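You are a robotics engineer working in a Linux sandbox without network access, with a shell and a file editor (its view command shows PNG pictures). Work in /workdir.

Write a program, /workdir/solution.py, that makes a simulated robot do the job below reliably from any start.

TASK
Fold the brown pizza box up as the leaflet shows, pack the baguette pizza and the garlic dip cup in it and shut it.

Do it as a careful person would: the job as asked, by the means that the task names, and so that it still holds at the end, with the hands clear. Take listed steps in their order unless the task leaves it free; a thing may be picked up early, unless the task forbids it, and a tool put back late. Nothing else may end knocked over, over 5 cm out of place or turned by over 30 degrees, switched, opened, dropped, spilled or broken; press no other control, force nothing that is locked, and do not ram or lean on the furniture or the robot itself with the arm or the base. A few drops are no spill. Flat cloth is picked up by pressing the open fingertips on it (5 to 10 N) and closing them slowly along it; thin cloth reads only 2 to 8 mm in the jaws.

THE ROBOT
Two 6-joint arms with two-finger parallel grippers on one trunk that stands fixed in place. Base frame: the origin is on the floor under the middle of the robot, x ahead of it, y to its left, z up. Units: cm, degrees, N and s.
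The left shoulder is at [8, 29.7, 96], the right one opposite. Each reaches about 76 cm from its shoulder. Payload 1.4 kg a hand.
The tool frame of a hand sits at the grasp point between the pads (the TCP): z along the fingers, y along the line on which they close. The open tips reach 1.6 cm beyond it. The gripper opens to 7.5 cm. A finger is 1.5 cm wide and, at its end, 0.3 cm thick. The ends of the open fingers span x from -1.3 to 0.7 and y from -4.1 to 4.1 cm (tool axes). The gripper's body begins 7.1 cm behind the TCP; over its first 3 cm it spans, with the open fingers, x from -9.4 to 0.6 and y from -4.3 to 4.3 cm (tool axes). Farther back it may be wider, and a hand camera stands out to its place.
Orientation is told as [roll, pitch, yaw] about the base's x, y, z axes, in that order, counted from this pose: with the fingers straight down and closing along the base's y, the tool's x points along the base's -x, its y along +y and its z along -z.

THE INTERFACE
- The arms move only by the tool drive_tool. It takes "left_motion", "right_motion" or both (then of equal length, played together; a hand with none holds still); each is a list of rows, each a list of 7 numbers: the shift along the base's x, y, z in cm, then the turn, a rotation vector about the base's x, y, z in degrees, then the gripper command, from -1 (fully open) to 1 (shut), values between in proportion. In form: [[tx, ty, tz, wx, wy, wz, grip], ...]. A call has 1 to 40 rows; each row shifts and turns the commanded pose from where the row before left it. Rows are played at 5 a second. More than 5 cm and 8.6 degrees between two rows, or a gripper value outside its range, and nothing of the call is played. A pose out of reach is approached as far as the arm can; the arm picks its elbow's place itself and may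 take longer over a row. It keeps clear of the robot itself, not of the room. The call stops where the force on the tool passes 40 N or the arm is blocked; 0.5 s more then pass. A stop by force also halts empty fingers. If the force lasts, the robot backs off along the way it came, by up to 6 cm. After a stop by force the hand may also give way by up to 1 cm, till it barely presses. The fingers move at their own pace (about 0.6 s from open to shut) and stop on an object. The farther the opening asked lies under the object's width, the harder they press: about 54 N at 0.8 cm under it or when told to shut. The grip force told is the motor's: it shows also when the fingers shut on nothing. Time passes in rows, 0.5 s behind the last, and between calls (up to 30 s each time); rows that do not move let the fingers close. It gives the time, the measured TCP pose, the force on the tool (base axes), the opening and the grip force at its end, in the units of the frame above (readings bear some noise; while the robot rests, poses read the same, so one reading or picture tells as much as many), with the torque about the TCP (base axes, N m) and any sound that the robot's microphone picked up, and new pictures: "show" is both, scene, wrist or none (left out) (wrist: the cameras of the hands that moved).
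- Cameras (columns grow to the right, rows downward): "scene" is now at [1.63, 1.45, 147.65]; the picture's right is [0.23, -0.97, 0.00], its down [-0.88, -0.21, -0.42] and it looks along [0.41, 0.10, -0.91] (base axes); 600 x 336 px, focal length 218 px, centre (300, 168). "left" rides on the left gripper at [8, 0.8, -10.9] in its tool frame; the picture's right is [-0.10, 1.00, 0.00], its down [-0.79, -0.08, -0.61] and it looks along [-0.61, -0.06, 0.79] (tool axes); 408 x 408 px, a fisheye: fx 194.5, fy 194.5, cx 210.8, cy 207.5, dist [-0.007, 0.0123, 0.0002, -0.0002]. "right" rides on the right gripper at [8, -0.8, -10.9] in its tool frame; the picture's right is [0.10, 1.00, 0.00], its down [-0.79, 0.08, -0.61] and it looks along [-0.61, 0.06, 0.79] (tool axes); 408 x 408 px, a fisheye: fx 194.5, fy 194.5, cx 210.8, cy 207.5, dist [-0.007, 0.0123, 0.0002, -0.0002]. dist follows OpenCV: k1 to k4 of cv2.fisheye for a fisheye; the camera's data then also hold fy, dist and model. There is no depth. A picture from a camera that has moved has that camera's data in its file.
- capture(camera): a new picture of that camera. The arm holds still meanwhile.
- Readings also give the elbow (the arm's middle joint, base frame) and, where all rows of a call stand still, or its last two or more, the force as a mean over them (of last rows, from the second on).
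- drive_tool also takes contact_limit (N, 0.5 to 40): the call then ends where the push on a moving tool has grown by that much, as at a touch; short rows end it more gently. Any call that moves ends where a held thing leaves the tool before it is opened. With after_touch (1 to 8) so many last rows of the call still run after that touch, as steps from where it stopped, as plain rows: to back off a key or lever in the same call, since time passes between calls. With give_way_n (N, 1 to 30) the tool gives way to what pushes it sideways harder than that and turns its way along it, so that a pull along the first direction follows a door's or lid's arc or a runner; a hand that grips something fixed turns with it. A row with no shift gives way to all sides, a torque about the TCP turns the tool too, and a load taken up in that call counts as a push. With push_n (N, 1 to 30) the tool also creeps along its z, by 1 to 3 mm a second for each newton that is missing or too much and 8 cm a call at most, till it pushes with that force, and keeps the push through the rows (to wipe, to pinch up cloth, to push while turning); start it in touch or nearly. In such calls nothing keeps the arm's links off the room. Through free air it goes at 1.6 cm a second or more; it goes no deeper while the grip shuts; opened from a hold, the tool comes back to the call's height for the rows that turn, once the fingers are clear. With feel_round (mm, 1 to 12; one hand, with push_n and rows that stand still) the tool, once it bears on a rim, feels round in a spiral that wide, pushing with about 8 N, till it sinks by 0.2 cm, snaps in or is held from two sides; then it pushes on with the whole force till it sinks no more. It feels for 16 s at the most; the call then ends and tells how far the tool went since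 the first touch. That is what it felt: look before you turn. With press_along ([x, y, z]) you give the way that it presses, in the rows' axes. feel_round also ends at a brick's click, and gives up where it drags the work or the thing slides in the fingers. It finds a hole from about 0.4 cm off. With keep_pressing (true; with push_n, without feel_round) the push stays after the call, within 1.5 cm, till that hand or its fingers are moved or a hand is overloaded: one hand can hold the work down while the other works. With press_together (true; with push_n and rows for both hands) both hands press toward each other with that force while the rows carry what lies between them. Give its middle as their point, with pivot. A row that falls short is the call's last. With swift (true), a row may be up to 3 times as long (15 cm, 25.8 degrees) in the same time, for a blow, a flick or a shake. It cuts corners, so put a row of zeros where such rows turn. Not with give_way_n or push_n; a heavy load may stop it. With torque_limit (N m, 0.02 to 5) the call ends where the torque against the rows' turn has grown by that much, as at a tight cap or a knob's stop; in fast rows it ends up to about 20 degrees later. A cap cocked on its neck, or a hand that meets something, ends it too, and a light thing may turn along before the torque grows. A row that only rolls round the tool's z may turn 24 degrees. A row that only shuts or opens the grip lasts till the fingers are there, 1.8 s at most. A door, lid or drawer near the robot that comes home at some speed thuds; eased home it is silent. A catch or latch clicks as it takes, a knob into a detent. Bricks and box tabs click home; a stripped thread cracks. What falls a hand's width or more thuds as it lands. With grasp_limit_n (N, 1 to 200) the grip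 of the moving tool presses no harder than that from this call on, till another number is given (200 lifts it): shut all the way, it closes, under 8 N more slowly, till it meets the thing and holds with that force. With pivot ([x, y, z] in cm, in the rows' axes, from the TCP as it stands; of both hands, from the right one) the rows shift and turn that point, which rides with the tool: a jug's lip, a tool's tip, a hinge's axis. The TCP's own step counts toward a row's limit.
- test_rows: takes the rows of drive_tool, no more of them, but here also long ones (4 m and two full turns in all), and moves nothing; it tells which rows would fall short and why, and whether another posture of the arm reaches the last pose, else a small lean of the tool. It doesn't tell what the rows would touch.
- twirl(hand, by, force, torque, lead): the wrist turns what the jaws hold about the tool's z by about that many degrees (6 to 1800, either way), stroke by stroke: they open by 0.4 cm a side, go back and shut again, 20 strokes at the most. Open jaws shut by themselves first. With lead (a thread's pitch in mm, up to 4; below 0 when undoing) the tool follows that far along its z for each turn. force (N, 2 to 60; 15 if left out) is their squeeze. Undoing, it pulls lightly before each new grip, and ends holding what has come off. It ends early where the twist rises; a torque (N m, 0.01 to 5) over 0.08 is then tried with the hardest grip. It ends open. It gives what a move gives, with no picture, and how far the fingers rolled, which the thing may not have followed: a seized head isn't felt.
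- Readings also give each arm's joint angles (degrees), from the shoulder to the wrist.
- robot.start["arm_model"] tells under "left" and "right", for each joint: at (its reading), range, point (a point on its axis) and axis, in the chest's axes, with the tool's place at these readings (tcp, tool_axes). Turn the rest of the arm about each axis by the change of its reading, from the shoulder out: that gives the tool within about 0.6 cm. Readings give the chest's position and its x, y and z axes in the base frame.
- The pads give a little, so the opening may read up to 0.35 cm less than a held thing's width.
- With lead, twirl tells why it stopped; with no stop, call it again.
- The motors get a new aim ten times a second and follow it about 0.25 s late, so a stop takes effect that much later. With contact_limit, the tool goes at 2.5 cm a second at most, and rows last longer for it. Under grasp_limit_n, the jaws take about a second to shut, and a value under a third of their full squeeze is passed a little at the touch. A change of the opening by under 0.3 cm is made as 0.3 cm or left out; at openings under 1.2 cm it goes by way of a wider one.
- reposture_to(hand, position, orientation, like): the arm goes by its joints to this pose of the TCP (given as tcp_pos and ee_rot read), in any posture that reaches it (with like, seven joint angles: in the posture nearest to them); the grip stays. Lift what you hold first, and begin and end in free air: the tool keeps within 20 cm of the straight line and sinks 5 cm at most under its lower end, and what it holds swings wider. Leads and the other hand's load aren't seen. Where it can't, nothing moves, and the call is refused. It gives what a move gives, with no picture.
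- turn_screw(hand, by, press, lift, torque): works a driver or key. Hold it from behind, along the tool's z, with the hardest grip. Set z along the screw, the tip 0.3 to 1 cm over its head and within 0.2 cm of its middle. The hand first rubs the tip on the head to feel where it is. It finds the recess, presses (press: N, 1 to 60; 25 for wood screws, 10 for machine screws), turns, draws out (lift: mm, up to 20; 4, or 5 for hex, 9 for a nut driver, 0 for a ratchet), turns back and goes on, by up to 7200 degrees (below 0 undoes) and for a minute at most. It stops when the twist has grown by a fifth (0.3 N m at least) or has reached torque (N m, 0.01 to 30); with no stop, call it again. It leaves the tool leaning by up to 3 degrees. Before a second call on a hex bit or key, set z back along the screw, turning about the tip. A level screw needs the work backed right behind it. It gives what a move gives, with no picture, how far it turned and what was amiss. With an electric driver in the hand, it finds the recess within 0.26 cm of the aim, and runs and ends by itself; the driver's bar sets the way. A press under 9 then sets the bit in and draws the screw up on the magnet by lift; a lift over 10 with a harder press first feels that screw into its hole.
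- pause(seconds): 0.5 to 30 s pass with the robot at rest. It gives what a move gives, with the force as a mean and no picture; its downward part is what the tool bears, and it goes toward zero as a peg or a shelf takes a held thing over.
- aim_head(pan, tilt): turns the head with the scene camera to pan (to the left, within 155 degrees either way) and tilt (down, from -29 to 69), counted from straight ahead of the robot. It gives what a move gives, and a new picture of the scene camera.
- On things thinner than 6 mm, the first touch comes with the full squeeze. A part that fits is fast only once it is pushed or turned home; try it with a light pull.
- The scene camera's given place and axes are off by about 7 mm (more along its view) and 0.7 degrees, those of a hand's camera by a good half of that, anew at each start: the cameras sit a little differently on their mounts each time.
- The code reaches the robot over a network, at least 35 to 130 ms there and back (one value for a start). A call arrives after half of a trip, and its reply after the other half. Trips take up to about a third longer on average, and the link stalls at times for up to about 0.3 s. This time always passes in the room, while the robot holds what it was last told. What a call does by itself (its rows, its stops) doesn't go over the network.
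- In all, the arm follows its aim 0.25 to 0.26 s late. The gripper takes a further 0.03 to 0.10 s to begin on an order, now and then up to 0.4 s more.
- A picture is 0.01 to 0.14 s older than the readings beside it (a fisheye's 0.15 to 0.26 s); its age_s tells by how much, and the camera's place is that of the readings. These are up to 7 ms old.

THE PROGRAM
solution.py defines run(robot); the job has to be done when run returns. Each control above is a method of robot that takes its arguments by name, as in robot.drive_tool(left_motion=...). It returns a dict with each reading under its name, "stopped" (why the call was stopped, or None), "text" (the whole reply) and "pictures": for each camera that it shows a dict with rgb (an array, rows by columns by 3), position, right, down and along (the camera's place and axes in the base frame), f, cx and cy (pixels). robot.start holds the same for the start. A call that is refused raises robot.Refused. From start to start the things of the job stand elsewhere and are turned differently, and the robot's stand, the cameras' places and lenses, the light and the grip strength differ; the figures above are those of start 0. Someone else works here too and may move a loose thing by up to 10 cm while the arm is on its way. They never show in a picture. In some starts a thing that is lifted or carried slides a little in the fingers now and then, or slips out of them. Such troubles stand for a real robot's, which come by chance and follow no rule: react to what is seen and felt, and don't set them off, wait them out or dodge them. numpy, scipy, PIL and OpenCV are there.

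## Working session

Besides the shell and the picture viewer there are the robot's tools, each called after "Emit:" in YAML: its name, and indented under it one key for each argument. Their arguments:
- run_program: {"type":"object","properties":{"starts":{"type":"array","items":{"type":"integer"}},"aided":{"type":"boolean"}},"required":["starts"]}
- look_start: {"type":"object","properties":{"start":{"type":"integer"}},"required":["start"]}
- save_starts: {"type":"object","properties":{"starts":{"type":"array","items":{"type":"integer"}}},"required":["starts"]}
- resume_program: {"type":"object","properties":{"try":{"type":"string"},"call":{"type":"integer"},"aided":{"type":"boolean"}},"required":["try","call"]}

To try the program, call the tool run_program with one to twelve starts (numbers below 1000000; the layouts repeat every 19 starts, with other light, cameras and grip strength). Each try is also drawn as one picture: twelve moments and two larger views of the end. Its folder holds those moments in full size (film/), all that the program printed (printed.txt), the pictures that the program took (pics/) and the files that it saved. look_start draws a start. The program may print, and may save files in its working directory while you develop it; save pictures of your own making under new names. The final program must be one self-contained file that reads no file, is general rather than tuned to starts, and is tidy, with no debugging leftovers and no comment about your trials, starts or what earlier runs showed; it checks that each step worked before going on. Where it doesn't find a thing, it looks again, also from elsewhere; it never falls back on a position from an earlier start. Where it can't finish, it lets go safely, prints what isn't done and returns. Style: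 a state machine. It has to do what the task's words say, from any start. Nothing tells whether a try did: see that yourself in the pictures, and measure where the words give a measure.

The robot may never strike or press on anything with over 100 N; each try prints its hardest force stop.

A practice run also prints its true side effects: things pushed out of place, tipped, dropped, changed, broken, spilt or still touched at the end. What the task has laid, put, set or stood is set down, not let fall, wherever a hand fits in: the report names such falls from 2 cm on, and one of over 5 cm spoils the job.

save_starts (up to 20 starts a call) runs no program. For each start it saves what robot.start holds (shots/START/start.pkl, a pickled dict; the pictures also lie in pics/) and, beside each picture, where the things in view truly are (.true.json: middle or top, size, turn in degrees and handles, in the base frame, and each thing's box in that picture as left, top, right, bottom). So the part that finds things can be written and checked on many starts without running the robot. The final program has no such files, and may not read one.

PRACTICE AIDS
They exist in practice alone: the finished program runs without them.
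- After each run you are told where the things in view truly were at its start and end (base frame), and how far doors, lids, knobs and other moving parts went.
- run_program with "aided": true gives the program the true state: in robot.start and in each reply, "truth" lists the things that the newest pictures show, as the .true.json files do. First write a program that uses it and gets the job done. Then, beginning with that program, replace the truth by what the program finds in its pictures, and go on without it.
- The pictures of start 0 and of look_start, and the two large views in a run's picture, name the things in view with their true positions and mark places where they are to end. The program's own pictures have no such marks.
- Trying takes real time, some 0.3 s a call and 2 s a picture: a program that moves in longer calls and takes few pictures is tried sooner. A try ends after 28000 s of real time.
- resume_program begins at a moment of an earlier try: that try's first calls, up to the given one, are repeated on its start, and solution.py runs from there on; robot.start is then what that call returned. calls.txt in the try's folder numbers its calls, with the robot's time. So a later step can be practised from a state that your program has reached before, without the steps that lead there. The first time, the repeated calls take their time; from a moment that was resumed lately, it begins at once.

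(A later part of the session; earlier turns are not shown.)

```bash
cd /workdir && cat src/f_moves.py src/g_fold.py src/h_ears.py
```

```text
# ---------------------------------------------------------------- moving about

class Setback(Exception):
    """A step did not go as planned; the state machine looks again and retries."""


Option = namedtuple('Option', 'hand move cost')  # a move starts from hover(); outline() has goals that stand for all of it


def grip_axes(closing, lean=0., roll=0., flip=1):
    """Tool axes with the fingers down and closing along the level direction `closing`.

    The hand then rolls about that direction and leans towards it; `flip` picks the camera's side.
    """
    along = unit(np.asarray(closing, float))
    aside = cross(Z, along)
    return turn(aside, lean) @ turn(along, roll) @ np.array([flip * aside, flip * along, -Z]).T


def lifted(pose, height):
    return frame(pose[:3, :3], pose[:3, 3] + height * Z)


def between(A, B, t):
    step = t * step_between(A, B)
    return frame(Rotation.from_rotvec(step[3:], degrees=True).as_matrix() @ A[:3, :3], A[:3, 3] + step[:3])


def hand_at(goal):
    balls = hand_balls(goal.width)
    return np.c_[place(goal.pose, balls[:, :3]), balls[:, 3]]


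def taken_by(hand, goal):
    return np.vstack(arm_balls(hand, joints_of(hand, goal.pose), goal.width))


def swept(option):
    """Spheres over all that the arm takes up during a move."""
    return np.vstack([taken_by(option.hand, goal) for goal in option.move.outline()])


class Viewpoint:
    """The open hand's camera looks along `sight` at a target, just beyond the fingertips."""

    def __init__(self, target, distance, sight, yaw):
        R = turn(cross(-Z, sight) + 1e-6 * X, np.degrees(np.arccos(-sight[2]))) @ turn(Z, yaw) @ FINGERS_DOWN @ turn(Y, 10)
        self.pose = frame(R, target - distance * sight - R @ CAMERA_AT)

    def outline(self):
        return [Goal(self.pose, OPEN)]


class Mover:
    """Judges poses and takes a hand through free air."""
    PARKED = {'left': np.array([50., -10, 100, 70, 0, 0]), 'right': np.array([-50., -10, 100, 70, 0, 0])}
    PACE = np.array([3, 3, 4, 6, 6, 8])  # joint steps of a route
    ARCHES = ((0, 0, 0), (0, 0, 3), (0, 0, 6), (5, 0, 4), (0, 5, 3), (0, 0, 10), (0, 9, 5), (8, 0, 10), (-8, 0, 10), (0, 14, 8),
              (0, 0, 15), (-6, 10, 14), (0, 0, 20), (-12, 0, 20), (-6, 0, 26))  # ahead, to the arm's own side and up

    def __init__(self, body, scene):
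        self.body, self.scene = body, scene
        self.busy = set()

    def clearance(self, hand, q, width, obstacles):
        """Free space round the arm; the fingers may come down to the table."""
        balls = np.vstack(arm_balls(hand, q, width))
        bulky = balls[balls[:, 3] > 1]
        return min(gap(balls, obstacles), (bulky[:, 2] - bulky[:, 3]).min() - self.scene.table)

    def ease(self, hand, goals, obstacles, enough=-np.inf, snug=NOTHING):
        """How well the arm can do these goals: above 0 it can, and 1 is with room to spare.

        The fingers may come close to what is `snug`.
        """
        arm, worst = self.body.arms[hand], 1.
        for goal in goals:
            free = arm.command(goal.pose)
            loaded = free if goal.force is None else arm.command(goal.pose, goal.force, goal.at)
            worst = min(worst, (leeway(free) - 1) / 12, (leeway(loaded) - 1) / 12, (23 - abs(loaded - free).max()) / 3)
            if worst > enough:
                q = joints_of(hand, goal.pose)
                worst = min(worst, (self.clearance(hand, q, goal.width, obstacles) - .3) / 1.5,
                            4 * gap(arm_balls(hand, q, goal.width)[0], snug),
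                            body_gap(hand, free, goal.width) / 1.5, body_gap(hand, loaded, goal.width) / 1.5)
            if worst <= enough:
                break
        return worst

    def choose(self, options, obstacles, snug=NOTHING, least=0.):
        """The option with the most ease less its cost, or None where none can be done."""
        best, best_score = None, -np.inf
        taken = np.vstack([obstacles] + [self.body.balls(hand) + [0, 0, 0, 1] for hand in self.busy])
        for option in sorted(options, key=lambda option: option.cost):
            if 1 - option.cost <= best_score:
                break
            ease = self.ease(option.hand, option.move.outline(), taken, max(best_score + option.cost, least), snug)
            if ease > least and ease - option.cost > best_score:
                best, best_score = option, ease - option.cost
        return best

    def way(self, hand, pose):
        """How many steps the arm is from a pose."""
        return abs((joints_of(hand, pose) - joints_of(hand, self.body.aim[hand])) / self.PACE).max()

    def _arches(self, hand, start, end):
        """Routes of joint angles from start to end, the lowest first."""
        for out, aside, rise in self.ARCHES:
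            corners = [start]
            for q in (start, end) if rise else ():
                high = joints_of(hand, frame(np.eye(3), [out, aside * np.sign(SHOULDER[hand][1]), rise]) @ links_of(hand, q).tool)
                high[2], high[3] = max(high[2], FORE_BEND + 12), np.clip(high[3], -85, 85)
                corners.append(high)
            corners.append(end)
            yield [a + (b - a) * t for a, b in zip(corners, corners[1:])
                   for t in np.linspace(0, 1, int((abs(b - a) / self.PACE).max()) + 2)[1:]]

    def _route(self, hand, start, end, width, obstacles, wary):
        """The poses of the lowest arch that is clear. It may be as tight as its ends only near them, if that can be had."""
        @cache
        def margins(q):
            pose = links_of(hand, q).tool
            return pose, np.array([self.clearance(hand, q, width, obstacles), pose[2, 3] - self.scene.table,
                                   body_gap(hand, self.body.arms[hand].command(pose), width)])

        def clear(q, room, growth):
            pose, has = margins(q)
            near_ends = [tight - .3 + growth * np.linalg.norm((pose - at)[:3, 3]) for at, tight in map(margins, (tuple(start), tuple(end)))]
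            return (has >= np.min([(room, 6, .5 + wary), *near_ends], 0)).all()

        routes = [[tuple(q) for q in route] for route in self._arches(hand, start, end)]
        for room, growth in ((3, .4), (3, .1), (3, 0), (2, 0), (1.3, 0)):
            for route in routes:
                if all(clear(q, room, growth) for q in route):
                    return [margins(q)[0] for q in route]
        return None

    def travel(self, hand, pose, width=None, may_shoo=True):
        """Takes the hand through free air to a pose, moving the other arm aside if it is idle and in the way."""
        body, end = self.body, joints_of(hand, pose)
        may_shoo = may_shoo and other(hand) not in self.busy
        for attempt in range(4):
            obstacles = np.vstack([self.scene.obstacles(), body.balls(other(hand))])
            span = max(body.width(hand), width or 0)
            route = None
            if gap(np.vstack(arm_balls(hand, end, span)), body.balls(other(hand))) > (5 if may_shoo else .3):
                route = self._route(hand, body.joints(hand), end, span, obstacles, attempt)
            if route is None and may_shoo:
                self.park(other(hand))
                may_shoo = False
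                continue
            if route is None:
                raise Setback('no free way for the %s hand' % hand)
            if body.move(hand, *[Goal(step, width) for step in route], speed=4.5, spin=8.4, wait=2) and not body.strayed(hand):
                return
        raise Setback('the %s hand does not get to its place' % hand)

    def make_way(self, option):
        """Parks the other arm if it is idle and near to what this move takes up."""
        idle = other(option.hand)
        if idle not in self.busy and gap(swept(option), self.body.balls(idle)) < 5:
            self.park(idle)

    def park(self, hand):
        pose = links_of(hand, self.PARKED[hand]).tool
        if self.way(hand, pose) > 2:
            self.travel(hand, pose, may_shoo=False)


# ---------------------------------------------------------------- holding and sliding the box

def tip_goal(R, tip, force=None, width=0.):
    return Goal(frame(R, tip - TIP * R[:, 2]), width, force, tip)


class Press:
    """The lowest edge of the shut fingertips bears with a force on a spot of the box."""

    def __init__(self, box, R, spot, force):
        self.box, self.R, self.spot, self.force = box, R, spot, force
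        end = SHUT_FINGERS[:8] @ R.T
        self.edge = end[end[:, 2] < end[:, 2].min() + .15].mean(0)

    def goal(self, lift=0., force=None):
        return tip_goal(self.R, place(self.box, self.spot) - self.edge + lift * Z, force)

    def hover(self):
        return self.goal(6)

    def landing(self):
        return [self.goal(1), self.goal(), self.goal(force=self.force)]

    def leaving(self):
        return [self.goal(), self.hover()]

    def outline(self):
        return [self.hover(), self.landing()[-1]]


class Slide:
    """Both open fingertips press on the box's floor and draw it over the table.

    They can turn it only while it glides, so a short way with much turn is lengthened by loops.
    """
    PRESS, DRAG, LOOP = 17., .35, 1.5

    def __init__(self, start, end, spot, yaw, roll, spread):
        self.spread, self.grip = spread, frame(grip_axes(turn(Z, yaw) @ Y, 0, roll), [*spot, CARD])
        shift, spin = apart(start, end)
        self.loops = min(int(np.ceil(max(.6 * spin - shift - 1.5, 0) / 9)), 3)
        lag = np.clip(step_between(start, end)[5], -3, 3)
        self.start, self.end = start @ self.grip, end @ self.grip @ frame(turn(self.grip[2, :3], lag), 0 * Z)

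    def tips(self, t):
        phase = 360 * self.loops * t
        return frame(np.eye(3), self.LOOP * np.array([1 - cos(phase), sin(phase), 0])) @ between(self.start, self.end, t)

    def goal(self, t, press=0., drag=0., lift=0.):
        tips, way = lifted(self.tips(t), lift), (self.tips(t + .005) - self.tips(t - .005))[:3, 3] * 100
        return tip_goal(tips[:3, :3], tips[:3, 3], press * (drag * way / max(np.linalg.norm(way), 1) - Z), self.spread)

    def box_at(self, t):
        return self.tips(t) @ inverse(self.grip)

    def hover(self):
        return self.goal(0, lift=6.5)

    def landing(self):
        return [self.goal(0, lift=1), self.goal(0), self.goal(0, self.PRESS)]

    def drawing(self):
        return [self.goal(t, self.PRESS, self.DRAG) for t in np.linspace(0, 1, 9 + 12 * self.loops)]

    def leaving(self):
        return [self.goal(1, self.PRESS / 2), self.goal(1), self.goal(1, lift=6.5)]

    def outline(self):
        return [self.hover(), *self.drawing()[::4], self.leaving()[-1]]

# ---------------------------------------------------------------- creasing a flap that lies on the table

Flap = namedtuple('Flap', 'middle outward length spread panels')
FLAPS = {'inner': Flap((0, -14.2), (0, -1), 4.33, 1.9, ('top', 'inner')),
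         'flap': Flap((0, 32.), (0, 1), 3.35, 3, ('flap',))}
for _s, _tag in ((1, '+'), (-1, '-')):
    FLAPS['side' + _tag] = Flap((9.05 * _s, 0), (_s, 0), 4.3, 3.5, ('side' + _tag,))
    FLAPS['wing' + _tag] = Flap((8.58 * _s, 23.5), (_s, 0), 3.35, 3, ('wing' + _tag,))


class Stroke:
    """One bend of a flap by one hand.

    The inner fingertip pins the card to the table behind the crease. The outer finger takes the
    flap's edge, and the hand leans inwards about the inner tip while the jaws close. A flat flap
    is lifted by friction alone, so it takes a few strokes, each from the bend that the last one left.
    """

    def __init__(self, box, flap, bend, goal, along, roll, flip, effort=1., most_lean=28.):
        self.length, self.bend, self.roll, self.flip, self.most_lean = flap.length, bend, roll, flip, most_lean
        self.effort, self.choices = effort, (along, roll, flip, effort)
        self.out = box[:3, :3] @ [*flap.outward, 0]
        self.crease = place(box, [*flap.middle, CARD]) + along * cross(Z, self.out)
        self.flat = bend < 11
        stiff = bend < 4.5 and len(flap.panels) == 1
        self.inset = 1. if stiff else min(6.9 - self.length * cos(bend), self.length * (.8 if bend < 44 else 1.3))
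        self.inset = min(self.inset, 2.3) if self.flat else self.inset
        self.lean, self.skew = (-atan(CARD, self.length + self.inset) if self.flat else 0.), 0.
        self.end = min(goal, 30. if stiff else 60. if bend < 18 else 110. if bend < 44 else
                       132. if self.inset < self.length + .5 else 180.)
        self.squeeze = 15. if stiff else 12.
        self.tip = self.crease - self.inset * self.out
        self.last = self.lean, self.start_width()

    def goal(self, lean, width, lift=0., down=0., inward=0., share=0., opening=None):
        """The hand with its inner tip `lift` over its place; the press acts at `share` of the way to the outer tip."""
        R = grip_axes(self.out, -lean - self.skew, self.roll, self.flip)
        across, at = self.flip * R[:, 1], self.tip + lift * Z
        return Goal(frame(R, at + across * width / 2 - TIP * R[:, 2]), width if opening is None else opening,
                    -self.effort * (down * Z + inward * self.out), at + share * width * across)

    def anchor(self, pose, width):
        """Counts on from where the inner tip has come down; two tips down also tell the hand's true lean."""
        self.tip = place(pose, [0, -self.flip * width / 2, TIP])
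        self.inset = (self.crease - self.tip) @ self.out
        if self.flat:
            self.skew = np.clip(atan(self.flip * pose[2, 1], 1) + atan(CARD, width), -3, 3)

    def feel(self, pose, width):
        """With the edge between the jaws, their width tells how far the inner tip is from the crease."""
        self.tip = place(pose, [0, -self.flip * width / 2, TIP])
        self.inset = width + .1 - self.length * cos(self.bend)

    def gain(self):
        """By how much more the flap should stay bent after the stroke."""
        return max(.6 * (self.end - 11) - self.bend, 0)

    def width_at(self, bend, lean):
        if bend - lean < 90:
            return self.length * cos(bend - lean) + self.inset * cos(lean) + CARD / 2 * sin(bend - lean)
        return (self.inset * sin(bend) + CARD) / sin(bend - lean)

    def lean_at(self, bend):
        """The lean at which the flap's edge stays on the same spot of the outer pad."""
        leans = np.linspace(-5, 60, 131)
        overlap = self.length * sin(bend - leans) - self.inset * sin(leans)
        first = self.length * sin(self.bend - self.lean) - self.inset * sin(self.lean)
        return np.interp(-first, -overlap, leans)

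    def start_width(self):
        return min(OPEN, self.width_at(self.bend, self.lean) + .9)

    def hover(self):
        return self.goal(self.lean, self.start_width(), lift=self.length * sin(self.bend) + 1.5)

    def landing(self):
        width = self.start_width()
        return [self.goal(self.lean, width, lift=1), self.goal(self.lean, width),
                self.goal(self.lean, width, down=18, share=.5 if self.flat else 0)]

    def taking(self):
        width = self.width_at(self.bend, self.lean)
        return [self.goal(self.lean, self.start_width(), down=23, inward=4, share=.25 * self.flat),
                self.goal(self.lean, width, down=23, inward=4, share=.25 * self.flat, opening=width - 1.2 * (self.bend < 35))]

    def bending(self):
        goals = []
        for bend in np.r_[[self.bend] * 3 * int(self.bend < 18), np.linspace(self.bend, self.end, 9)[1:]]:
            lean = self.lean_at(bend) if self.bend < 44 else self.most_lean * min(1, (bend - self.bend) / 40)
            if lean > self.most_lean + 2 and self.bend < 18:
                break
            lean = min(lean, self.most_lean)
            width, over = self.width_at(bend, lean), np.clip((bend - 115) / 35, 0, 1)
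            goals.append(self.goal(lean, width, down=26 - 3 * over, inward=(5.5 if self.flat else 4.5) * (1 - .5 * over),
                                   share=-.15 + .85 * over, opening=max(width - (1.3 if self.bend < 18 else .6), 0)))
            self.last, reached = (lean, width), bend
        self.end = reached
        return goals

    def outline(self):
        return [self.landing()[-1], *self.bending()[::-3], self.hover()]

    def leaving(self):
        """The tip keeps the card pinned until the flap has sprung back."""
        lean, width = self.last
        wide = min(OPEN, width + 4.5)
        opening = [self.goal(lean * (1 - .6 * t), width + (wide - width) * t, down=20) for t in (.25, .5, .75, 1, 1)]
        return opening + [self.goal(.4 * lean, wide), self.goal(.2 * lean, wide, lift=self.length + 1.5)]


# ---------------------------------------------------------------- the ears


def free_axes(towards, leans):
    """Tool axes for shut fingers, leaning towards each of some level directions, with a cost for the lean."""
    for direction in towards:
        for lean in leans:
            for yaw in range(0, 360, 30):
                yield turn(cross(Z, direction), lean) @ grip_axes(turn(Z, yaw) @ Y), lean / 100


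def blend(R0, R1, t):
    return Rotation.from_rotvec(np.clip(t, 0, 1) * Rotation.from_matrix(R1 @ R0.T).as_rotvec()).as_matrix() @ R0


class EarSweep:
    """Shut fingertips take an ear round its crease, turning from the axes R0 to R1 on the way.

    At first they must push low and far out, or the soft side tips inwards and the ear digs into the card.
    """

    def __init__(self, scene, ear, end, R0, R1):
        s, e = (1 if ear[-1] == '+' else -1), (1 if ear[0] == 'b' else -1)
        side = scene.box @ panel_frames(scene.angles)['side' + ear[-1]]
        self.root = place(side, [10.2 * s, 9.22 * e, CARD / 2])
        self.along, self.inward, self.up = e * side[:3, 1], side[:3, 2], s * side[:3, 0]
        self.length = 4.87 if e > 0 else 5.45
        self.first = min(scene.angles[ear], 70 if scene.angles[ear] > 55 else 0)
        self.end, self.R0, self.R1 = end, R0, R1

    def touch(self, bend):
        """Axes, fingertip and push at this bend, and the height of the touch over its distance from the crease."""
        R = blend(self.R0, self.R1, (bend - 85) / 50)
        ray, normal = cos(bend) * self.along + sin(bend) * self.inward, cos(bend) * self.inward - sin(bend) * self.along
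        radius = self.length - np.interp(bend, [80, 140], [1.3, 1.8])
        points = SHUT_FINGERS @ R.T @ np.array([ray, self.up, normal]).T + [radius, 0, 0]
        points = points[(points[:, 1] < 2.9) & (points[:, 0] < self.length)]
        out, height, stand_off = points[np.argmax(points[:, 2] - .03 * points[:, 1])]
        return R, self.root + radius * ray - (stand_off + CARD / 2) * normal, normal, (height + 1) / max(out, .5)

    def tipping(self):
        return np.mean([self.touch(bend)[3] for bend in (10, 35, 60, 85)])

    def goal(self, bend, clear=0., lift=0., push=0.):
        R, tip, normal, _ = self.touch(bend)
        return tip_goal(R, tip - clear * normal + lift * Z, push * normal)

    def hover(self):
        return self.goal(self.first, 1.2, 4.5)

    def starting(self):
        return [self.hover(), self.goal(self.first, 1.2)] + [self.goal(bend, push=2) for bend in np.linspace(self.first, 85, 7)[1:]]

    def ending(self):
        return [self.goal(bend, push=2) for bend in np.linspace(85, self.end, 5)[1:]]

    def leaving(self):
        return [self.goal(self.end - 30), self.goal(self.end - 65, .5), self.goal(self.end - 65, .5, 5)]

    def outline(self):
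        return [self.goal(self.first, 1.2), self.goal(85, push=2)] + (self.ending()[::-2] if self.end > 85 else [])
```

```bash
cd /workdir && cat src/i_front.py src/j_lid.py src/k_food.py src/l_layout.py
```

```text
# ---------------------------------------------------------------- the front wall

class Roll:
    """One hand raises the front wall and rolls the inner wall over it.

    Shut fingers slip under the inner wall's lifted edge and sweep it up. The jaws then open, so
    that one finger backs the front wall while the other turns the inner wall down against it.
    """
    RAISED = 16.  # from this angle on, a finger gets behind the front wall itself

    def __init__(self, scene, u, roll):
        self.box, self.u, self.roll = scene.box, u, roll
        self.front, self.over = scene.angles['front'], max(scene.angles['top'] + scene.angles['inner'], 38)
        self.flat = self.front < self.RAISED

    def goal(self, tip, lean, width=0., force=(0, 0), opening=None):
        """The inner fingertip at (v, z) = `tip`, the hand leaning outwards."""
        R = grip_axes(self.box[:3, 1], -lean, self.roll)
        at = place(self.box, [self.u, *tip])
        return Goal(frame(R, at - R[:, 1] * width / 2 - TIP * R[:, 2]), width if opening is None else opening,
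                    self.box[:3, :3] @ [0, *force], at)

    @staticmethod
    def on_inner_wall(front, over, off, radius=2.2):
        """A point `off` outside the inner wall, and the way to push there."""
        top = min(.78 * over, 90)
        point = np.array([-9.55, CARD / 2])
        for length, bend in ((4.32, front), (.68, front + top), (radius, front + over)):
            point = point + length * np.array([-cos(bend), sin(bend)])
        push = np.array([sin(front + over), cos(front + over)])
        return point - off * push, push

    def turned(self, pose, width):
        """How far the inner wall is turned over if the inner fingertip rests on it."""
        tip, overs = place(inverse(self.box) @ pose, [0, width / 2, TIP])[1:], np.arange(10., 185, 2)
        behind = [(tip - point) @ push for point, push in (self.on_inner_wall(91, over, .25) for over in overs)]
        return overs[np.argmin(np.abs(behind))]

    def backing(self, front, clear=0., push=0.):
        """The outer fingertip is `clear` off the front wall, and the inner one over the inner wall."""
        ray, normal = np.array([-cos(front), sin(front)]), np.array([sin(front), cos(front)])
        return self.goal([-9.55, CARD / 2] + 3 * ray - (clear + CARD / 2) * normal + 6 * cos(45), 45, 6., push * normal)

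    def hover(self):
        return self.goal((-20.2, 7), 45) if self.flat else Goal(lifted(self.backing(90, 6).pose, 3), 6.)

    def landing(self):
        if self.flat:
            return [self.goal((-20.2, 1.3), 45), self.goal((-19.8, .3), 45), self.goal((-17.7, .3), 45, force=(2, 0))]
        return [Goal(frame(np.eye(3), -away * self.box[:3, 1]) @ self.backing(self.front, .3).pose, 6.) for away in (3, 0)]

    def raising(self):
        if not self.flat:
            return [self.backing(front, push=5) for front in np.linspace(self.front, 91, 6)]
        goals = []
        for front in np.linspace(5, 90, 9):
            tip, push = self.on_inner_wall(front, self.over, .3 + max(0, 45 - front) / 40, np.interp(front, [5, 50], [2.8, 2.6]))
            goals.append(self.goal(tip, 45, np.interp(front, [25, 70], [0, 4.8]), 4 * push))
        return goals

    def turning(self, over, force):
        lean = np.interp(over, [45, 90, 135, 160], [44, 26, 6, 0])
        tip, push = self.on_inner_wall(91, over, .25, 2.9)
        width = max((tip[0] + 9.85) / cos(lean), np.interp(over, [45, 70, 100], [4.8, 4.4, 0]))
        held = np.clip((over - 70) / 30, 0, 1)
        return self.goal(tip, lean, width, (force * push[0] * (1 - held) + 3 * held, force * push[1]), width - .6 * (over > 125))

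    def straddling(self):
        """The fingertips are near the floor: only from there can they push tabs on that scrape along it."""
        return self.goal((-6.7, .9), 0, 3.1, (2, -3))

    def pinching(self, press=0., opening=0.):
        """The jaws hold the doubled wall low down."""
        return self.goal((-8.72 + opening / 2, 1.1), 0, .98 + opening, (0, -press), opening=.98 + opening if opening else 0.)

    def leaving(self):
        """The jaws open wide, or an unlocked wall would spring open and wedge between them."""
        return [self.pinching()] + [self.goal((-8.2, 1.6), 0, width) for width in (2, 4, 6, OPEN, OPEN)] + [self.goal((-7.5, 9), 0, OPEN)]

    def outline(self):
        return [self.hover(), self.landing()[-1], self.raising()[-1], *[self.turning(over, 14) for over in (60, 100, 140)], self.straddling(), self.pinching(10)]


class RidgePress(Press):
    """The middle of the shut fingertips bears on the inner corner of the doubled wall's top."""

    def __init__(self, box, R, u, shift, force):
        super().__init__(box, R, (u, -8.9 + shift, 4.9), -force * Z)
        self.edge = np.zeros(3)

    def hover(self):
        return tip_goal(self.R, place(self.box, self.spot) - 3.5 * self.R[:, 2])



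# ---------------------------------------------------------------- the lid

def lid_point(opened, along, off):
    """A point of the lid as (v, z), with the back wall and lid bent by `opened` in all; `off` counts inwards."""
    back = min(opened - np.clip(opened / 5, 0, 14), 90)
    hinge = np.array([9.55 + 4.32 * cos(back), CARD / 2 + 4.32 * sin(back)])
    return hinge + along * np.array([cos(opened), sin(opened)]) + off * np.array([-sin(opened), cos(opened)])


class LidLift:
    """Takes the flat lid by its flap and bends it up far enough to get behind it."""

    def __init__(self, scene, top, roll, flip):
        self.box, self.flap, self.top, self.roll, self.flip = scene.box, scene.angles['flap'], top, roll, flip
        self.rest = .45 * (top - 25)

    def goal(self, opened, width, back_off=0.):
        R = grip_axes(self.box[:3, 1], 90 - self.flap - opened * .85, self.roll, self.flip)
        tip = place(self.box, [0, *lid_point(opened, 18.13 + cos(self.flap), sin(self.flap))])
        return Goal(frame(R, tip - (TIP + back_off) * R[:, 2]), width)

    def hover(self):
        return self.goal(0, 4., 4)

    def lifting(self):
        return [self.goal(opened, 0.) for opened in np.linspace(0, self.top, 10)[1:]]

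    def lowering(self):
        return [self.goal(opened, 0.) for opened in np.linspace(self.top, self.rest, 7)[1:]]

    def leaving(self):
        return [self.goal(self.rest, 4.)] * 3 + [self.goal(self.rest, 4., 4)]

    def outline(self):
        return [self.hover(), *self.lifting()[::-3]]


class LidPush:
    """Shut fingers push the lid from behind, `u` off its middle; the hand's roll changes on the way."""
    ALONG, LOWEST = 13., 14.  # where it is pushed, and the least angle at which the fingers get behind it
    ROLLS = [((first, last), abs(first) / 120 + abs(last) / 70) for first in (-15, -28, -42) for last in (0, -12, -24)]

    def __init__(self, scene, end, u, rolls, flip):
        self.box, self.end, self.u, self.rolls, self.flip = scene.box, end, u, rolls, flip
        self.first = max(scene.opened(), self.LOWEST)

    def goal(self, opened, push=0., aside=0., lift=0.):
        lean = np.interp(opened, [20, 60, 100, 160], [55, 52, 42, 26])
        v, z = lid_point(opened, np.interp(opened, [60, 160], [15.3, self.ALONG]), -np.interp(opened + lean, [70, 110], [2.6, .3]))
        R = grip_axes(self.box[:3, 1], lean, np.interp(opened, [45, 120], self.rolls), self.flip)
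        return tip_goal(R, place(self.box, [self.u, v + aside, max(z, .6) + lift]), push * self.box[:3, :3] @ [0, -sin(opened), cos(opened)])

    def hover(self):
        return self.goal(self.first, aside=5, lift=2)

    def pushing(self):
        steps = int((self.end - self.first) / 6) + 3
        return [self.goal(self.first, aside=4)] + [self.goal(opened, 1.5) for opened in np.linspace(self.first, self.end, steps)]

    def leaving(self, rest):
        return [self.goal(opened) for opened in np.linspace(self.end - 6, rest, 6)] + [self.goal(rest, aside=5)]

    def outline(self):
        return [self.goal(self.first, aside=4), *[self.goal(opened) for opened in np.linspace(self.end, 60, 4)]]


class LidShut(LidPush):
    """Pushes the lid until it is ajar. The rear fingertip then keeps it down, while the front one
    reaches over its edge, bends the flap in and leads it behind the front wall.
    """
    LOWEST, AJAR, ENTERED = 24., 160., 173.
    LED = -7.8  # the v at which the fingertip leads the flap down

    def __init__(self, scene, u, rolls, flip):
        super().__init__(scene, self.AJAR, u, rolls, flip)

    def straddle(self, opened, front, pull=0., press=1.5, lift=0.):
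        """The rear fingertip on the lid and the front one at (v, z) = `front`."""
        rear = lid_point(opened, self.ALONG, -.3)
        span = front - rear
        R = grip_axes(self.box[:3, 1], atan(span[1], -span[0]), self.rolls[1], self.flip)
        middle, at = (place(self.box, [self.u, *point]) + lift * Z for point in (rear + span / 2, rear))
        return Goal(frame(R, middle - TIP * R[:, 2]), np.linalg.norm(span), pull * self.box[:3, 1] - press * Z, at)

    def reaching(self):
        along = [self.straddle(self.AJAR, lid_point(self.AJAR, self.ALONG + width, -.3 - .1 * width)) for width in np.arange(.8, 7.3, .8)]
        return along + [self.straddle(self.AJAR, lid_point(self.AJAR, 20.15, depth)) for depth in (0, 1, 1.9)]

    def leading(self, opened):
        return np.array([self.LED, lid_point(opened, 18.13, 0)[1] - 2])

    def bending(self):
        first, last = lid_point(self.AJAR, 20.15, 1.9), self.leading(165)
        return [self.straddle(self.AJAR + 5 * t, first + t * (last - first), 2.5 * t) for t in np.linspace(0, 1, 7)[1:]]

    def entering(self):
        return [self.straddle(opened, self.leading(opened), 2.5) for opened in np.linspace(165, self.ENTERED, 5)[1:]]

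    def pressing(self, press=10., lift=0.):
        return self.straddle(180, np.array([-9.9, 5.9]), 0, press, lift)

    def closing(self):
        return [self.straddle(174, np.array([-8.6, 5.3]), 1.5), self.straddle(175, np.array([-9.5, 5.8])), self.pressing(3), self.pressing()]

    def outline(self):
        return super().outline() + [self.reaching()[-1], self.entering()[-1], self.pressing()]


# ---------------------------------------------------------------- carrying the food

def grasps(name):
    """Tool poses on a food in its own frame, each with a cost. A far cup is taken flatly and short of its middle."""
    height = 1.9 if name == 'baguette' else 2.2
    usual = [(roll, 0) for roll in (0, 15, -15, 30, -30, -38, -45)]
    for yaw in (0, 180) if name == 'baguette' else range(0, 360, 20):
        for roll, short in usual + [(-45, 1.), (-50, 1.)]:
            for lean in (0, 10, -10):
                R = turn(Z, yaw) @ turn(X, lean) @ FINGERS_DOWN @ turn(Y, roll)
                at = (height - abs(roll) / 90 + abs(lean) / 30) * Z - short * turn(Z, yaw) @ X
                yield frame(R, at), abs(roll) / 100 + abs(lean) / 25 + short / 2


class Carry:
    """Takes a food from one pose to another, as low as the things on the way allow."""

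    def __init__(self, name, start, end, grasp):
        self.food, self.start, self.end, self.grasp = FOOD[name], start, end, grasp
        self.release = self.food.width + 1

    def at(self, pose, width=None, lift=0.):
        return Goal(lifted(pose @ self.grasp, lift), width)

    def hover(self):
        return self.at(self.start, OPEN, 5)

    def taking(self):
        return self.at(self.start, OPEN)

    def carrying(self, obstacles):
        """Goals up to a place over the end."""
        count = int(max(np.array(apart(self.start, self.end)) / [2, 8])) + 2
        poses = [between(self.start, self.end, t) for t in np.linspace(0, 1, count)]
        poses = [lifted(pose, self.end[2, 3] - pose[2, 3]) for pose in poses]
        held = np.vstack([self.food.balls, hand_at(Goal(self.grasp, self.food.width))])
        lifts = [next((lift for lift in (1.8, 3.8, 4.8) if gap(np.c_[place(lifted(pose, lift), held[:, :3]), held[:, 3]], obstacles) > 1), 5.6)
                 for pose in poses]
        return [self.at(pose, lift=max(lifts[max(k - 1, 0):k + 2])) for k, pose in enumerate(poses)]

    def setting(self):
        return self.at(self.end, lift=.35)

    def leaving(self):
        return [self.at(self.end, self.release, .35)] * 4 + [self.at(self.end, self.release, 6)]

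    def outline(self):
        return [self.taking(), self.at(self.end, self.release), self.hover(), self.leaving()[-1],
                self.at(between(self.start, self.end, .5), self.food.width, 5.5)]


# ---------------------------------------------------------------- sharing out the table

class Layout:
    """Finds places for the box, and for the loose food that is in the way there."""
    # Rectangles in the box's frame as (half width, from v, to v)
    BLANK = [(13.6, -15, 14.4), (9.3, -19.1, 35.6), (12.2, 14, 31.5)]
    WORK = [(15.5, -9, 31), (14, -16.5, 0), (9.5, -20, 37), (6.5, -28, 0)]
    BOX, BOX_WORK = [(9.6, -10, 35.6), (12.2, 14, 31.5)], [(11, -12, 37), (14, 14, 31), (5, -19, 0)]

    def __init__(self, scene):
        self.scene, self.loose = scene, scene.loose()
        self.own, self.work = (self.BLANK, self.WORK) if scene.angles['front'] < 70 else (self.BOX, self.BOX_WORK)
        self.low = scene.clutter[scene.clutter[:, 2] < scene.table + 2]

    @cached_property
    def spots(self):
        return {name: self._spots(name) for name in self.loose}

    @staticmethod
    def outside(rectangles, box, points):
        """Seen from above, how far the points are outside the rectangles."""
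        u, v = np.moveaxis((points[..., :2] - box[:2, 3]) @ box[:2, :2], -1, 0)
        offs = [(abs(u) - half, np.maximum(v0 - v, v - v1)) for half, v0, v1 in rectangles]
        return np.min([np.hypot(np.maximum(a, 0), np.maximum(b, 0)) + np.minimum(np.maximum(a, b), 0) for a, b in offs], 0)

    @staticmethod
    def spine(name, pose):
        """Points along a food's middle; it reaches half its width beyond them."""
        half = (FOOD[name].length - FOOD[name].width) / 2
        return place(pose, np.outer(np.linspace(-half, half, 5), X))[:, :2]

    def _spots(self, name):
        """Poses on the free table, with their spines and their margins to the edges and the clutter."""
        scene, radius = self.scene, FOOD[name].width / 2
        grid = np.mgrid[28:67:1.5, scene.right_edge + radius + .8:14:1.2, 0:180:30 if name == 'baguette' else 180]
        poses = np.array([frame(turn(Z, yaw), [x, y, scene.table]) for x, y, yaw in grid.reshape(3, -1).T])
        spines = np.array([self.spine(name, pose) for pose in poses])
        from_clutter = cdist(spines.reshape(-1, 2), self.low[:, :2]).min(1, initial=99).reshape(-1, 5) - 4
        margins = np.minimum((spines - [scene.front_edge + .5, scene.right_edge]).min(2) + .5, from_clutter).min(1) - radius
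        return poses[margins > 1], spines[margins > 1], margins[margins > 1]

    def _leeway(self, name, spines, station):
        """How far a food is from the work at the station and from the box's way there."""
        ways = [self.outside(self.own, between(self.scene.box, station, t), spines) for t in (.33, .67)]
        return np.min([self.outside(self.work, station, spines), *ways], 0).min(-1) - FOOD[name].width / 2

    def _places(self, name, station, others):
        """Poses for a food, the cheapest first, that keep off the spines of the others."""
        poses, spines, margins = self.spots[name]
        margins = np.minimum(margins, self._leeway(name, spines, station) + .2)
        margins = np.minimum(margins, self.outside(self.own, self.scene.box, spines).min(1) - 2.9)
        for spine in others:
            margins = np.minimum(margins, np.linalg.norm(spines[:, :, None] - spine, axis=-1).min((1, 2)) - 6.8)
        costs = (np.linalg.norm(poses[:, :2, 3] - self.scene.food[name][:2, 3], axis=1) / 60
                 + np.maximum(poses[:, 0, 3] - 55, 0) / 25 + np.maximum(2.5 - margins, 0) / 5)
        return [(poses[k], costs[k]) for k in np.argsort(costs) if margins[k] > .7]

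    def nearer(self, name):
        """Free places within easy reach for a food, each with its cost."""
        poses, spines, margins = self.spots[name]
        margins = np.minimum(margins, self.outside(self.own, self.scene.box, spines).min(1) - 5)
        for each in self.loose:
            spine = self.spine(each, self.scene.food[each])
            margins = np.minimum(margins, np.linalg.norm(spines[:, :, None] - spine, axis=-1).min((1, 2)) - 6.8 * (each != name))
        costs = abs(poses[:, 0, 3] - 42) / 15 + np.linalg.norm(poses[:, :2, 3] - self.scene.food[name][:2, 3], axis=1) / 60
        return [(poses[k], costs[k]) for k in np.argsort(costs) if margins[k] > 1.2]

    def in_the_way(self, station, slack=0.):
        return [name for name in self.loose if self._leeway(name, self.spine(name, self.scene.food[name]), station) < -slack]

    def borne(self, station):
        """How far the spots at which the fingers pin the card lie within the table's edges."""
        pinned = place(station, [(-7.5, 0, 0), (-7, 23.5, 0), (0, self.own[1][1] - 1.5, 0)])
        return min(pinned[:, 0].min() - self.scene.front_edge, pinned[2, 1] - self.scene.right_edge)

    def clearing(self, station):
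        """The cost of clearing a station, and the moves for it: each a food with the places that it may go to."""
        now = {name: self.spine(name, self.scene.food[name]) for name in self.loose}
        in_the_way = self.in_the_way(station)
        if not in_the_way:
            return 0, []
        plans = [(np.inf, [])]
        for order in [in_the_way[:1]] * (len(in_the_way) == 1) + [self.loose, self.loose[::-1]] * (len(self.loose) > 1):
            ends, moves = {name: now[name] for name in self.loose if name not in order}, {}
            for name in sorted(order):  # the long baguette has the first choice
                earlier = [now[n] for n in order[order.index(name) + 1:]]
                moves[name] = self._places(name, station, [*ends.values(), *earlier])
                if not moves[name]:
                    break
                ends[name] = self.spine(name, moves[name][0][0])
            else:
                plans.append((sum(1 + moves[name][0][1] for name in order), [(name, moves[name]) for name in order]))
        return min(plans, key=lambda plan: plan[0])

    def stations(self, near, count=180):
        """Places for the box that the table bears and that can be cleared, the best first."""
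        scene, found = self.scene, []
        for x, y, yaw in np.mgrid[34:50:1., 5:22:2., -6:20:4.].reshape(3, -1).T:
            pose = frame(turn(Z, yaw), [x, y, scene.table])
            if self.borne(pose) > 1:
                cramped = max(2 - self.outside(self.work, pose, self.low).min(initial=99), 0)
                found.append((np.linalg.norm(([x, y, yaw] - near) * [1, .5, .35]) + 3 * cramped, pose))
        found = sorted(found, key=lambda pair: pair[0])[:count]
        found = [(cost + self.clearing(pose)[0], pose) for cost, pose in found]
        return [pose for cost, pose in sorted(found, key=lambda pair: pair[0]) if cost < np.inf]
```

```bash
cd /workdir && cat src/m_work.py
```

```text
# ---------------------------------------------------------------- working by sight

def slanted(azimuth, slant):
    return np.array([sin(slant) * cos(azimuth), sin(slant) * sin(azimuth), -cos(slant)])


class Worker:
    """The skills that the steps of the job share: looking, holding, sliding the box and carrying food."""

    def __init__(self, robot):
        self.body, self.scene = Body(robot), Scene()
        self.sight, self.mover = Sight(self.body, self.scene), Mover(self.body, self.scene)
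        self.holding = {}

    # Looking

    def look(self, camera):
        shot = self.sight.shoot(camera)
        return shot if self.sight.observe(shot) else None

    def view(self, hands, target, distance, sights, yaws=range(-90, 91, 30)):
        """Takes a hand to where it sees the target along one of the sights, each given with its cost."""
        options = [Option(hand, view, cost + self.mover.way(hand, view.pose) / 60 + abs(yaw - np.mean(yaws)) / 400)
                   for sight, cost in sights for yaw in yaws for view in [Viewpoint(target, distance, sight, yaw)]
                   for hand in hands if hand not in self.mover.busy and view.pose[2, 3] > self.scene.table + 5]
        option = self.mover.choose(options, self.scene.obstacles() + [0, 0, 0, 1.5])
        if option:
            self.mover.travel(option.hand, option.move.pose, OPEN)
        return option

    def inspect(self, *names, within=2., hands=HANDS):
        """Measures folds, from other places too if one picture leaves them in doubt."""
        used = []
        for _ in range(2 + len(names)):
            name = max(names, key=self.sight.spread)
            if self.sight.spread(name) < within:
                return
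            target = place(self.scene.box @ panel_frames(self.scene.angles)[name], SCATTER[name].mean(0))
            sights = [-Z] + [slanted(azimuth, slant) for azimuth in range(0, 360, 45) for slant in (20, 40)]
            marks = np.array([self.sight.telling(target - 23 * sight, name) for sight in sights])
            costs = 1 - marks / marks.max() + [sum(np.linalg.norm(sight - s) < .4 for n, s in used if n == name) / 2 for sight in sights]
            option = self.view(hands, target, 23, list(zip(sights, costs)))
            if option is None:
                break
            used.append((name, option.move.pose[:3, :3] @ turn(Y, -10)[:, 2]))
            self.look(option.hand)
        if max(map(self.sight.spread, names)) > 2 * within:
            self.sight.may_bend(20, **{name: 1})
            raise Setback('cannot see how the %s stands' % name)

    def approach(self, option):
        """Goes to hover over the box and takes its bearings from there; tells whether the box is still in its place."""
        before, hand, goal = self.scene.box, option.hand, option.move.hover()
        self.mover.make_way(option)
        self.mover.travel(hand, goal.pose, goal.width)
        if not self.look(hand) and not self.look('scene'):
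            raise Setback('the box is not where it was')
        shift, spin = apart(before, self.scene.box)
        return shift < 1.5 and spin < 4

    def spot_food(self, shot):
        """Notes the food that a picture of the whole bench shows in a new place."""
        scene, eye = self.scene, self.sight.camera(shot)[:3, 3]
        for name in set(FOOD) - (scene.packed & set(scene.food)):
            known = scene.food.get(name)
            pose = find_food(self.sight, shot, name, scene.table + CARD * (name in scene.packed))
            if pose is None or known is not None and behind(shot.hiding, eye, place(pose, FOOD[name].balls[:, :3]), 1.5).any():
                continue
            if known is None or cdist(Layout.spine(name, known), Layout.spine(name, pose)).min(1).max() > 2:
                scene.food[name] = pose

    def find_closely(self, name):
        """Measures a food from above with a hand's camera."""
        for attempt in range(3):
            if attempt or name not in self.scene.food:
                self.scene.food.pop(name, None)
                for hand in HANDS:
                    self.mover.park(hand)
                self.body.aim_head(*HEAD_VIEWS[attempt])
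                self.spot_food(self.sight.shoot('scene'))
            if name in self.scene.food:
                spot = self.scene.food[name][:3, 3]
                sights = [(-Z, 0)] + [(slanted(azimuth, slant), slant / 80) for azimuth in range(-90, 91, 45) for slant in (20, 40)]
                option = self.view(HANDS, spot, 25, sights)
                if option and self.see_food(option.hand, name) is not None:
                    return self.scene.food[name]
        raise Setback('the %s is not in sight' % name)

    def see_food(self, hand, name, held=False):
        """Looks for a food round its last known pose."""
        scene, shot = self.scene, self.sight.shoot(hand)
        self.sight.observe(shot, span=0)
        near = scene.food[name]
        inside = abs((inverse(scene.box) @ near)[:2, 3]).max() < 9
        pose = find_food(self.sight, shot, name, near[2, 3] if held else scene.table + CARD * inside, near)
        if pose is not None:
            ray = unit(pose[:3, 3] - self.sight.camera(shot)[:3, 3])
            away = unit(ray * [1, 1, 0])
            farther = (pose - near)[:3, 3] @ away
            if abs(farther) < 2:  # a flat view tells the distance badly
                pose[:3, 3] -= farther * max(1 - (ray[2] / .6) ** 2, 0) * away
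            scene.food[name] = pose
        return pose

    # Holding the box

    def own_side(self, hand):
        """The ways from the box to this hand's end of it and to its shoulder."""
        box = self.scene.box
        return [(1 if hand == 'left' else -1) * box[:3, 1], unit((SHOULDER[hand] - box[:3, 3]) * [1, 1, 0])]

    def plan_hold(self, hand, spots, force, avoid, least, leans=(20, 35), without=()):
        """A way to hold the box down at one of the spots that keeps off the spheres `avoid`."""
        presses = [(Press(self.scene.box, R, spot, force), cost + .1 * k)
                   for k, spot in enumerate(spots) for R, cost in free_axes(self.own_side(hand), leans)]
        options = [Option(hand, press, cost + max(3 - room, 0) / 2) for press, cost in presses
                   for room in [gap(taken_by(hand, press.landing()[-1]), avoid)] if room > .8]
        return self.mover.choose(options, self.scene.obstacles(without), least=least)

    def hold(self, option):
        """Puts a hand on the box; tells whether the box was still in its place for that."""
        hand, press = option.hand, option.move
        if not self.approach(option):
            return False
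        press.box, self.holding[hand] = self.scene.box, press
        self.mover.busy.add(hand)
        self.body.move(hand, press.hover(), press.landing()[0], speed=2.5)
        if not self.body.move(hand, *press.landing()[1:], speed=.7, wait=1):
            raise Setback('the %s hand cannot hold the box down' % hand)
        if self.body.pose(hand)[2, 3] < press.goal().pose[2, 3] - 1.5:
            raise Setback('the %s hand has slipped off the box' % hand)
        return True

    def set_up(self, planner):
        """Plans a move with a hold, puts the one hand on the box and the other over its place; gives the move's option."""
        for _ in range(4):
            option, hold = self.planned(planner)
            if self.hold(hold) and self.approach(option):
                return option
            self.let_go()
        raise Setback('the box does not stay in its place')

    def let_go(self, hands=HANDS):
        for hand in filter(self.holding.get, hands):
            self.body.move(hand, *self.holding.pop(hand).leaving())
            self.mover.busy.discard(hand)

    # Placing the box

    def plan_slide(self, station):
        scene = self.scene
        aboard = np.vstack([scene.box_balls(), scene.food_balls(scene.loose())])
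        spots = [(u, v) for u in (0, 3, -3, 5.5, -5.5) for v in (4, 0, -3, -5.5, 6)] if scene.packed else [(0, 4), (0, 0), (3, 4), (-3, 4)]
        slides = [(Slide(scene.box, station, (u, v), yaw, roll, spread), abs(roll) / 60 + abs(v - 4) / 30 + abs(u) / 15 + (OPEN - spread) / 5)
                  for u, v in spots for yaw in range(-120, 121, 30) for roll in (0, 15, -15, 30) for spread in (OPEN, 3.5)]
        options = [Option(hand, slide, cost) for slide, cost in slides if gap(hand_at(slide.goal(0)), aboard) > .4 for hand in HANDS]
        return self.mover.choose(options, np.vstack([scene.food_balls(scene.packed), scene.clutter]))

    @staticmethod
    def near_enough(box, station, slack=1.):
        shift, spin = apart(box, station)
        return shift < 1.2 * slack and spin < 3.5 * slack

    def slide(self, station):
        """Draws the box to a station, after taking the food out of its way."""
        for _ in range(4):
            shift, spin = apart(self.scene.box, station)
            self.clear(station)
            if self.near_enough(self.scene.box, station):
                return
            option = self.plan_slide(station) or self.plan_slide(between(self.scene.box, station, .5))
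            if option is None:
                raise Setback('cannot slide the box')
            hand, slide = option.hand, option.move
            if not self.approach(option):
                continue
            slide.start = self.scene.box @ slide.grip
            self.body.move(hand, slide.landing()[0], speed=2.5)
            if self.body.move(hand, *slide.landing()[1:], speed=.7, wait=1):
                self.body.move(hand, *slide.drawing(), speed=1, spin=2, wait=2)
            self.body.move(hand, *slide.leaving(), wait=1)
            self.sight.box_may_move(1 + shift / 10, 2 + spin / 5, slide.box_at(1))
            if not self.look('scene') and not self.look(hand):
                raise Setback('lost sight of the box')
            self.look(hand)

    def stations(self, count=180):
        """Places for the box, the nearest to its present one first."""
        here = self.scene.box
        return Layout(self.scene).stations(np.r_[here[:2, 3], atan(here[1, 0], here[0, 0])], count)

    def tend_bench(self):
        """Makes room again if somebody has moved the box or the food."""
        self.spot_food(self.sight.shoot('scene'))
        layout = Layout(self.scene)
        if layout.in_the_way(self.scene.box, 1.5) or layout.borne(self.scene.box) < -.5:
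            for station in self.stations()[:1]:
                self.slide(station)

    def station_for(self, planner, least, count):
        """One of the `count` nearest places at which the planner finds a move with that ease."""
        here = self.scene.box
        try:
            for self.scene.box in self.stations(count)[::count // 60]:
                if not self.near_enough(here, self.scene.box, 1.4) and planner(least):
                    return self.scene.box
            return None
        finally:
            self.scene.box = here

    def planned(self, planner):
        """The planner's choice; if the arms cannot do it here, the box is first slid to where they can."""
        self.tend_bench()
        for _ in range(3):
            plan = planner(0.)
            if plan:
                return plan
            station = self.station_for(planner, .35, 180)
            station = self.station_for(planner, .05, 600) if station is None else station
            if station is None:
                break
            self.slide(station)
        raise Setback('the arms cannot reach for the next move')

    # Carrying food

    def clear(self, station):
        """Sets aside the food that is in the way of the work at this station."""
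        for _ in range(4):
            for name in Layout(self.scene).in_the_way(station):
                self.find_closely(name)
            moves = Layout(self.scene).clearing(station)[1]
            if not moves:
                return
            self.bring(*moves[0])

    def plan_carry(self, name, places):
        """The best way to take a food to one of the places, each given with its cost."""
        scene, start = self.scene, self.scene.food[name]
        snug = np.vstack([scene.box_balls(), scene.food_balls([name])])
        ends = [(end, cost + apart(start, end)[1] / 400) for pose, cost in places[:12] + places[12::len(places) // 12 + 1]
                for yaw in range(0, 360, 180 if name == 'baguette' else 30) for end in [pose @ frame(turn(Z, yaw), 0 * Z)]]
        options = [Option(hand, Carry(name, start, end, grasp), cost + extra) for hand in HANDS for grasp, cost in grasps(name)
                   if self.mover.ease(hand, [Goal(start @ grasp, OPEN)], scene.clutter, 0, snug) > 0 for end, extra in ends]
        return self.mover.choose(options, scene.clutter, snug)

    def bring(self, name, places):
        """Carries a food to one of the places or, if no one grip does for that, nearer."""
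        option = self.plan_carry(name, places) or self.plan_carry(name, Layout(self.scene).nearer(name))
        if option is None:
            raise Setback('no way to carry the ' + name)
        self.mover.make_way(option)
        self.pick(option.hand, name, option.move)
        self.put(option.hand, name, option.move)

    def pick(self, hand, name, carry):
        self.mover.travel(hand, carry.hover().pose, OPEN)
        seen = self.see_food(hand, name)
        if seen is None or apart(carry.start, seen)[0] > 2 or apart(carry.start, seen)[1] > 12:
            raise Setback('the %s has been moved' % name)
        carry.start = seen
        self.body.move(hand, carry.hover(), carry.at(seen, OPEN, 2.5))
        if not self.body.move(hand, carry.taking(), speed=.8, wait=1):
            raise Setback('the fingers do not get round the ' + name)
        self.body.move(hand, Goal(width=carry.food.grip), wait=12, grasp_limit_n=carry.food.squeeze)
        self.check_held(hand, name)

    def put(self, hand, name, carry):
        scene, body, grasp = self.scene, self.body, carry.grasp
        width, squeeze = body.width(hand), body.squeeze(hand)
        del scene.food[name]
        for end in (carry.end, carry.end, carry.end, carry.start, carry.start):  # at worst, back to where it lay
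            carry = Carry(name, body.pose(hand) @ inverse(carry.grasp), end, carry.grasp)
            arrived = body.move(hand, *carry.carrying(scene.obstacles()), speed=1.5, spin=6, wait=2)
            self.check_held(hand, name)
            if body.squeeze(hand) < .6 * squeeze or body.width(hand) < width - .15:  # it has slid down, and must not be pressed on to the floor
                carry.grasp = lifted(grasp, 1.2)
            if arrived:
                break
        scene.food[name] = held = body.pose(hand) @ inverse(carry.grasp)
        seen = self.see_food(hand, name, held=True)  # it may have slid along the fingers
        if seen is not None and apart(held, seen)[0] < 4:
            carry.grasp = inverse(seen) @ body.pose(hand)
        body.move(hand, carry.at(carry.end, lift=held[2, 3] - carry.end[2, 3]), carry.setting(), speed=.8, wait=2)
        body.move(hand, *carry.leaving(), wait=1)
        scene.food[name] = carry.end
        self.see_food(hand, name)

    def check_held(self, hand, name):
        if self.body.squeeze(hand) < .6 or self.body.width(hand) > FOOD[name].width + .3:
            self.body.move(hand, Goal(width=OPEN), wait=4)
            raise Setback('the %s is not in the fingers' % name)

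    # Leaving off

    def withdraw(self):
        """Lifts both hands off the work and takes them out of the way."""
        self.let_go()
        for hand in HANDS:
            pose = self.body.pose(hand)
            if pose[2, 3] < self.scene.table + 10:
                self.body.move(hand, Goal(lifted(pose, self.scene.table + 10 - pose[2, 3])), wait=2)
        for hand in HANDS * 2:  # one may be in the other's way at first
            with suppress(Setback):
                self.mover.park(hand)
```

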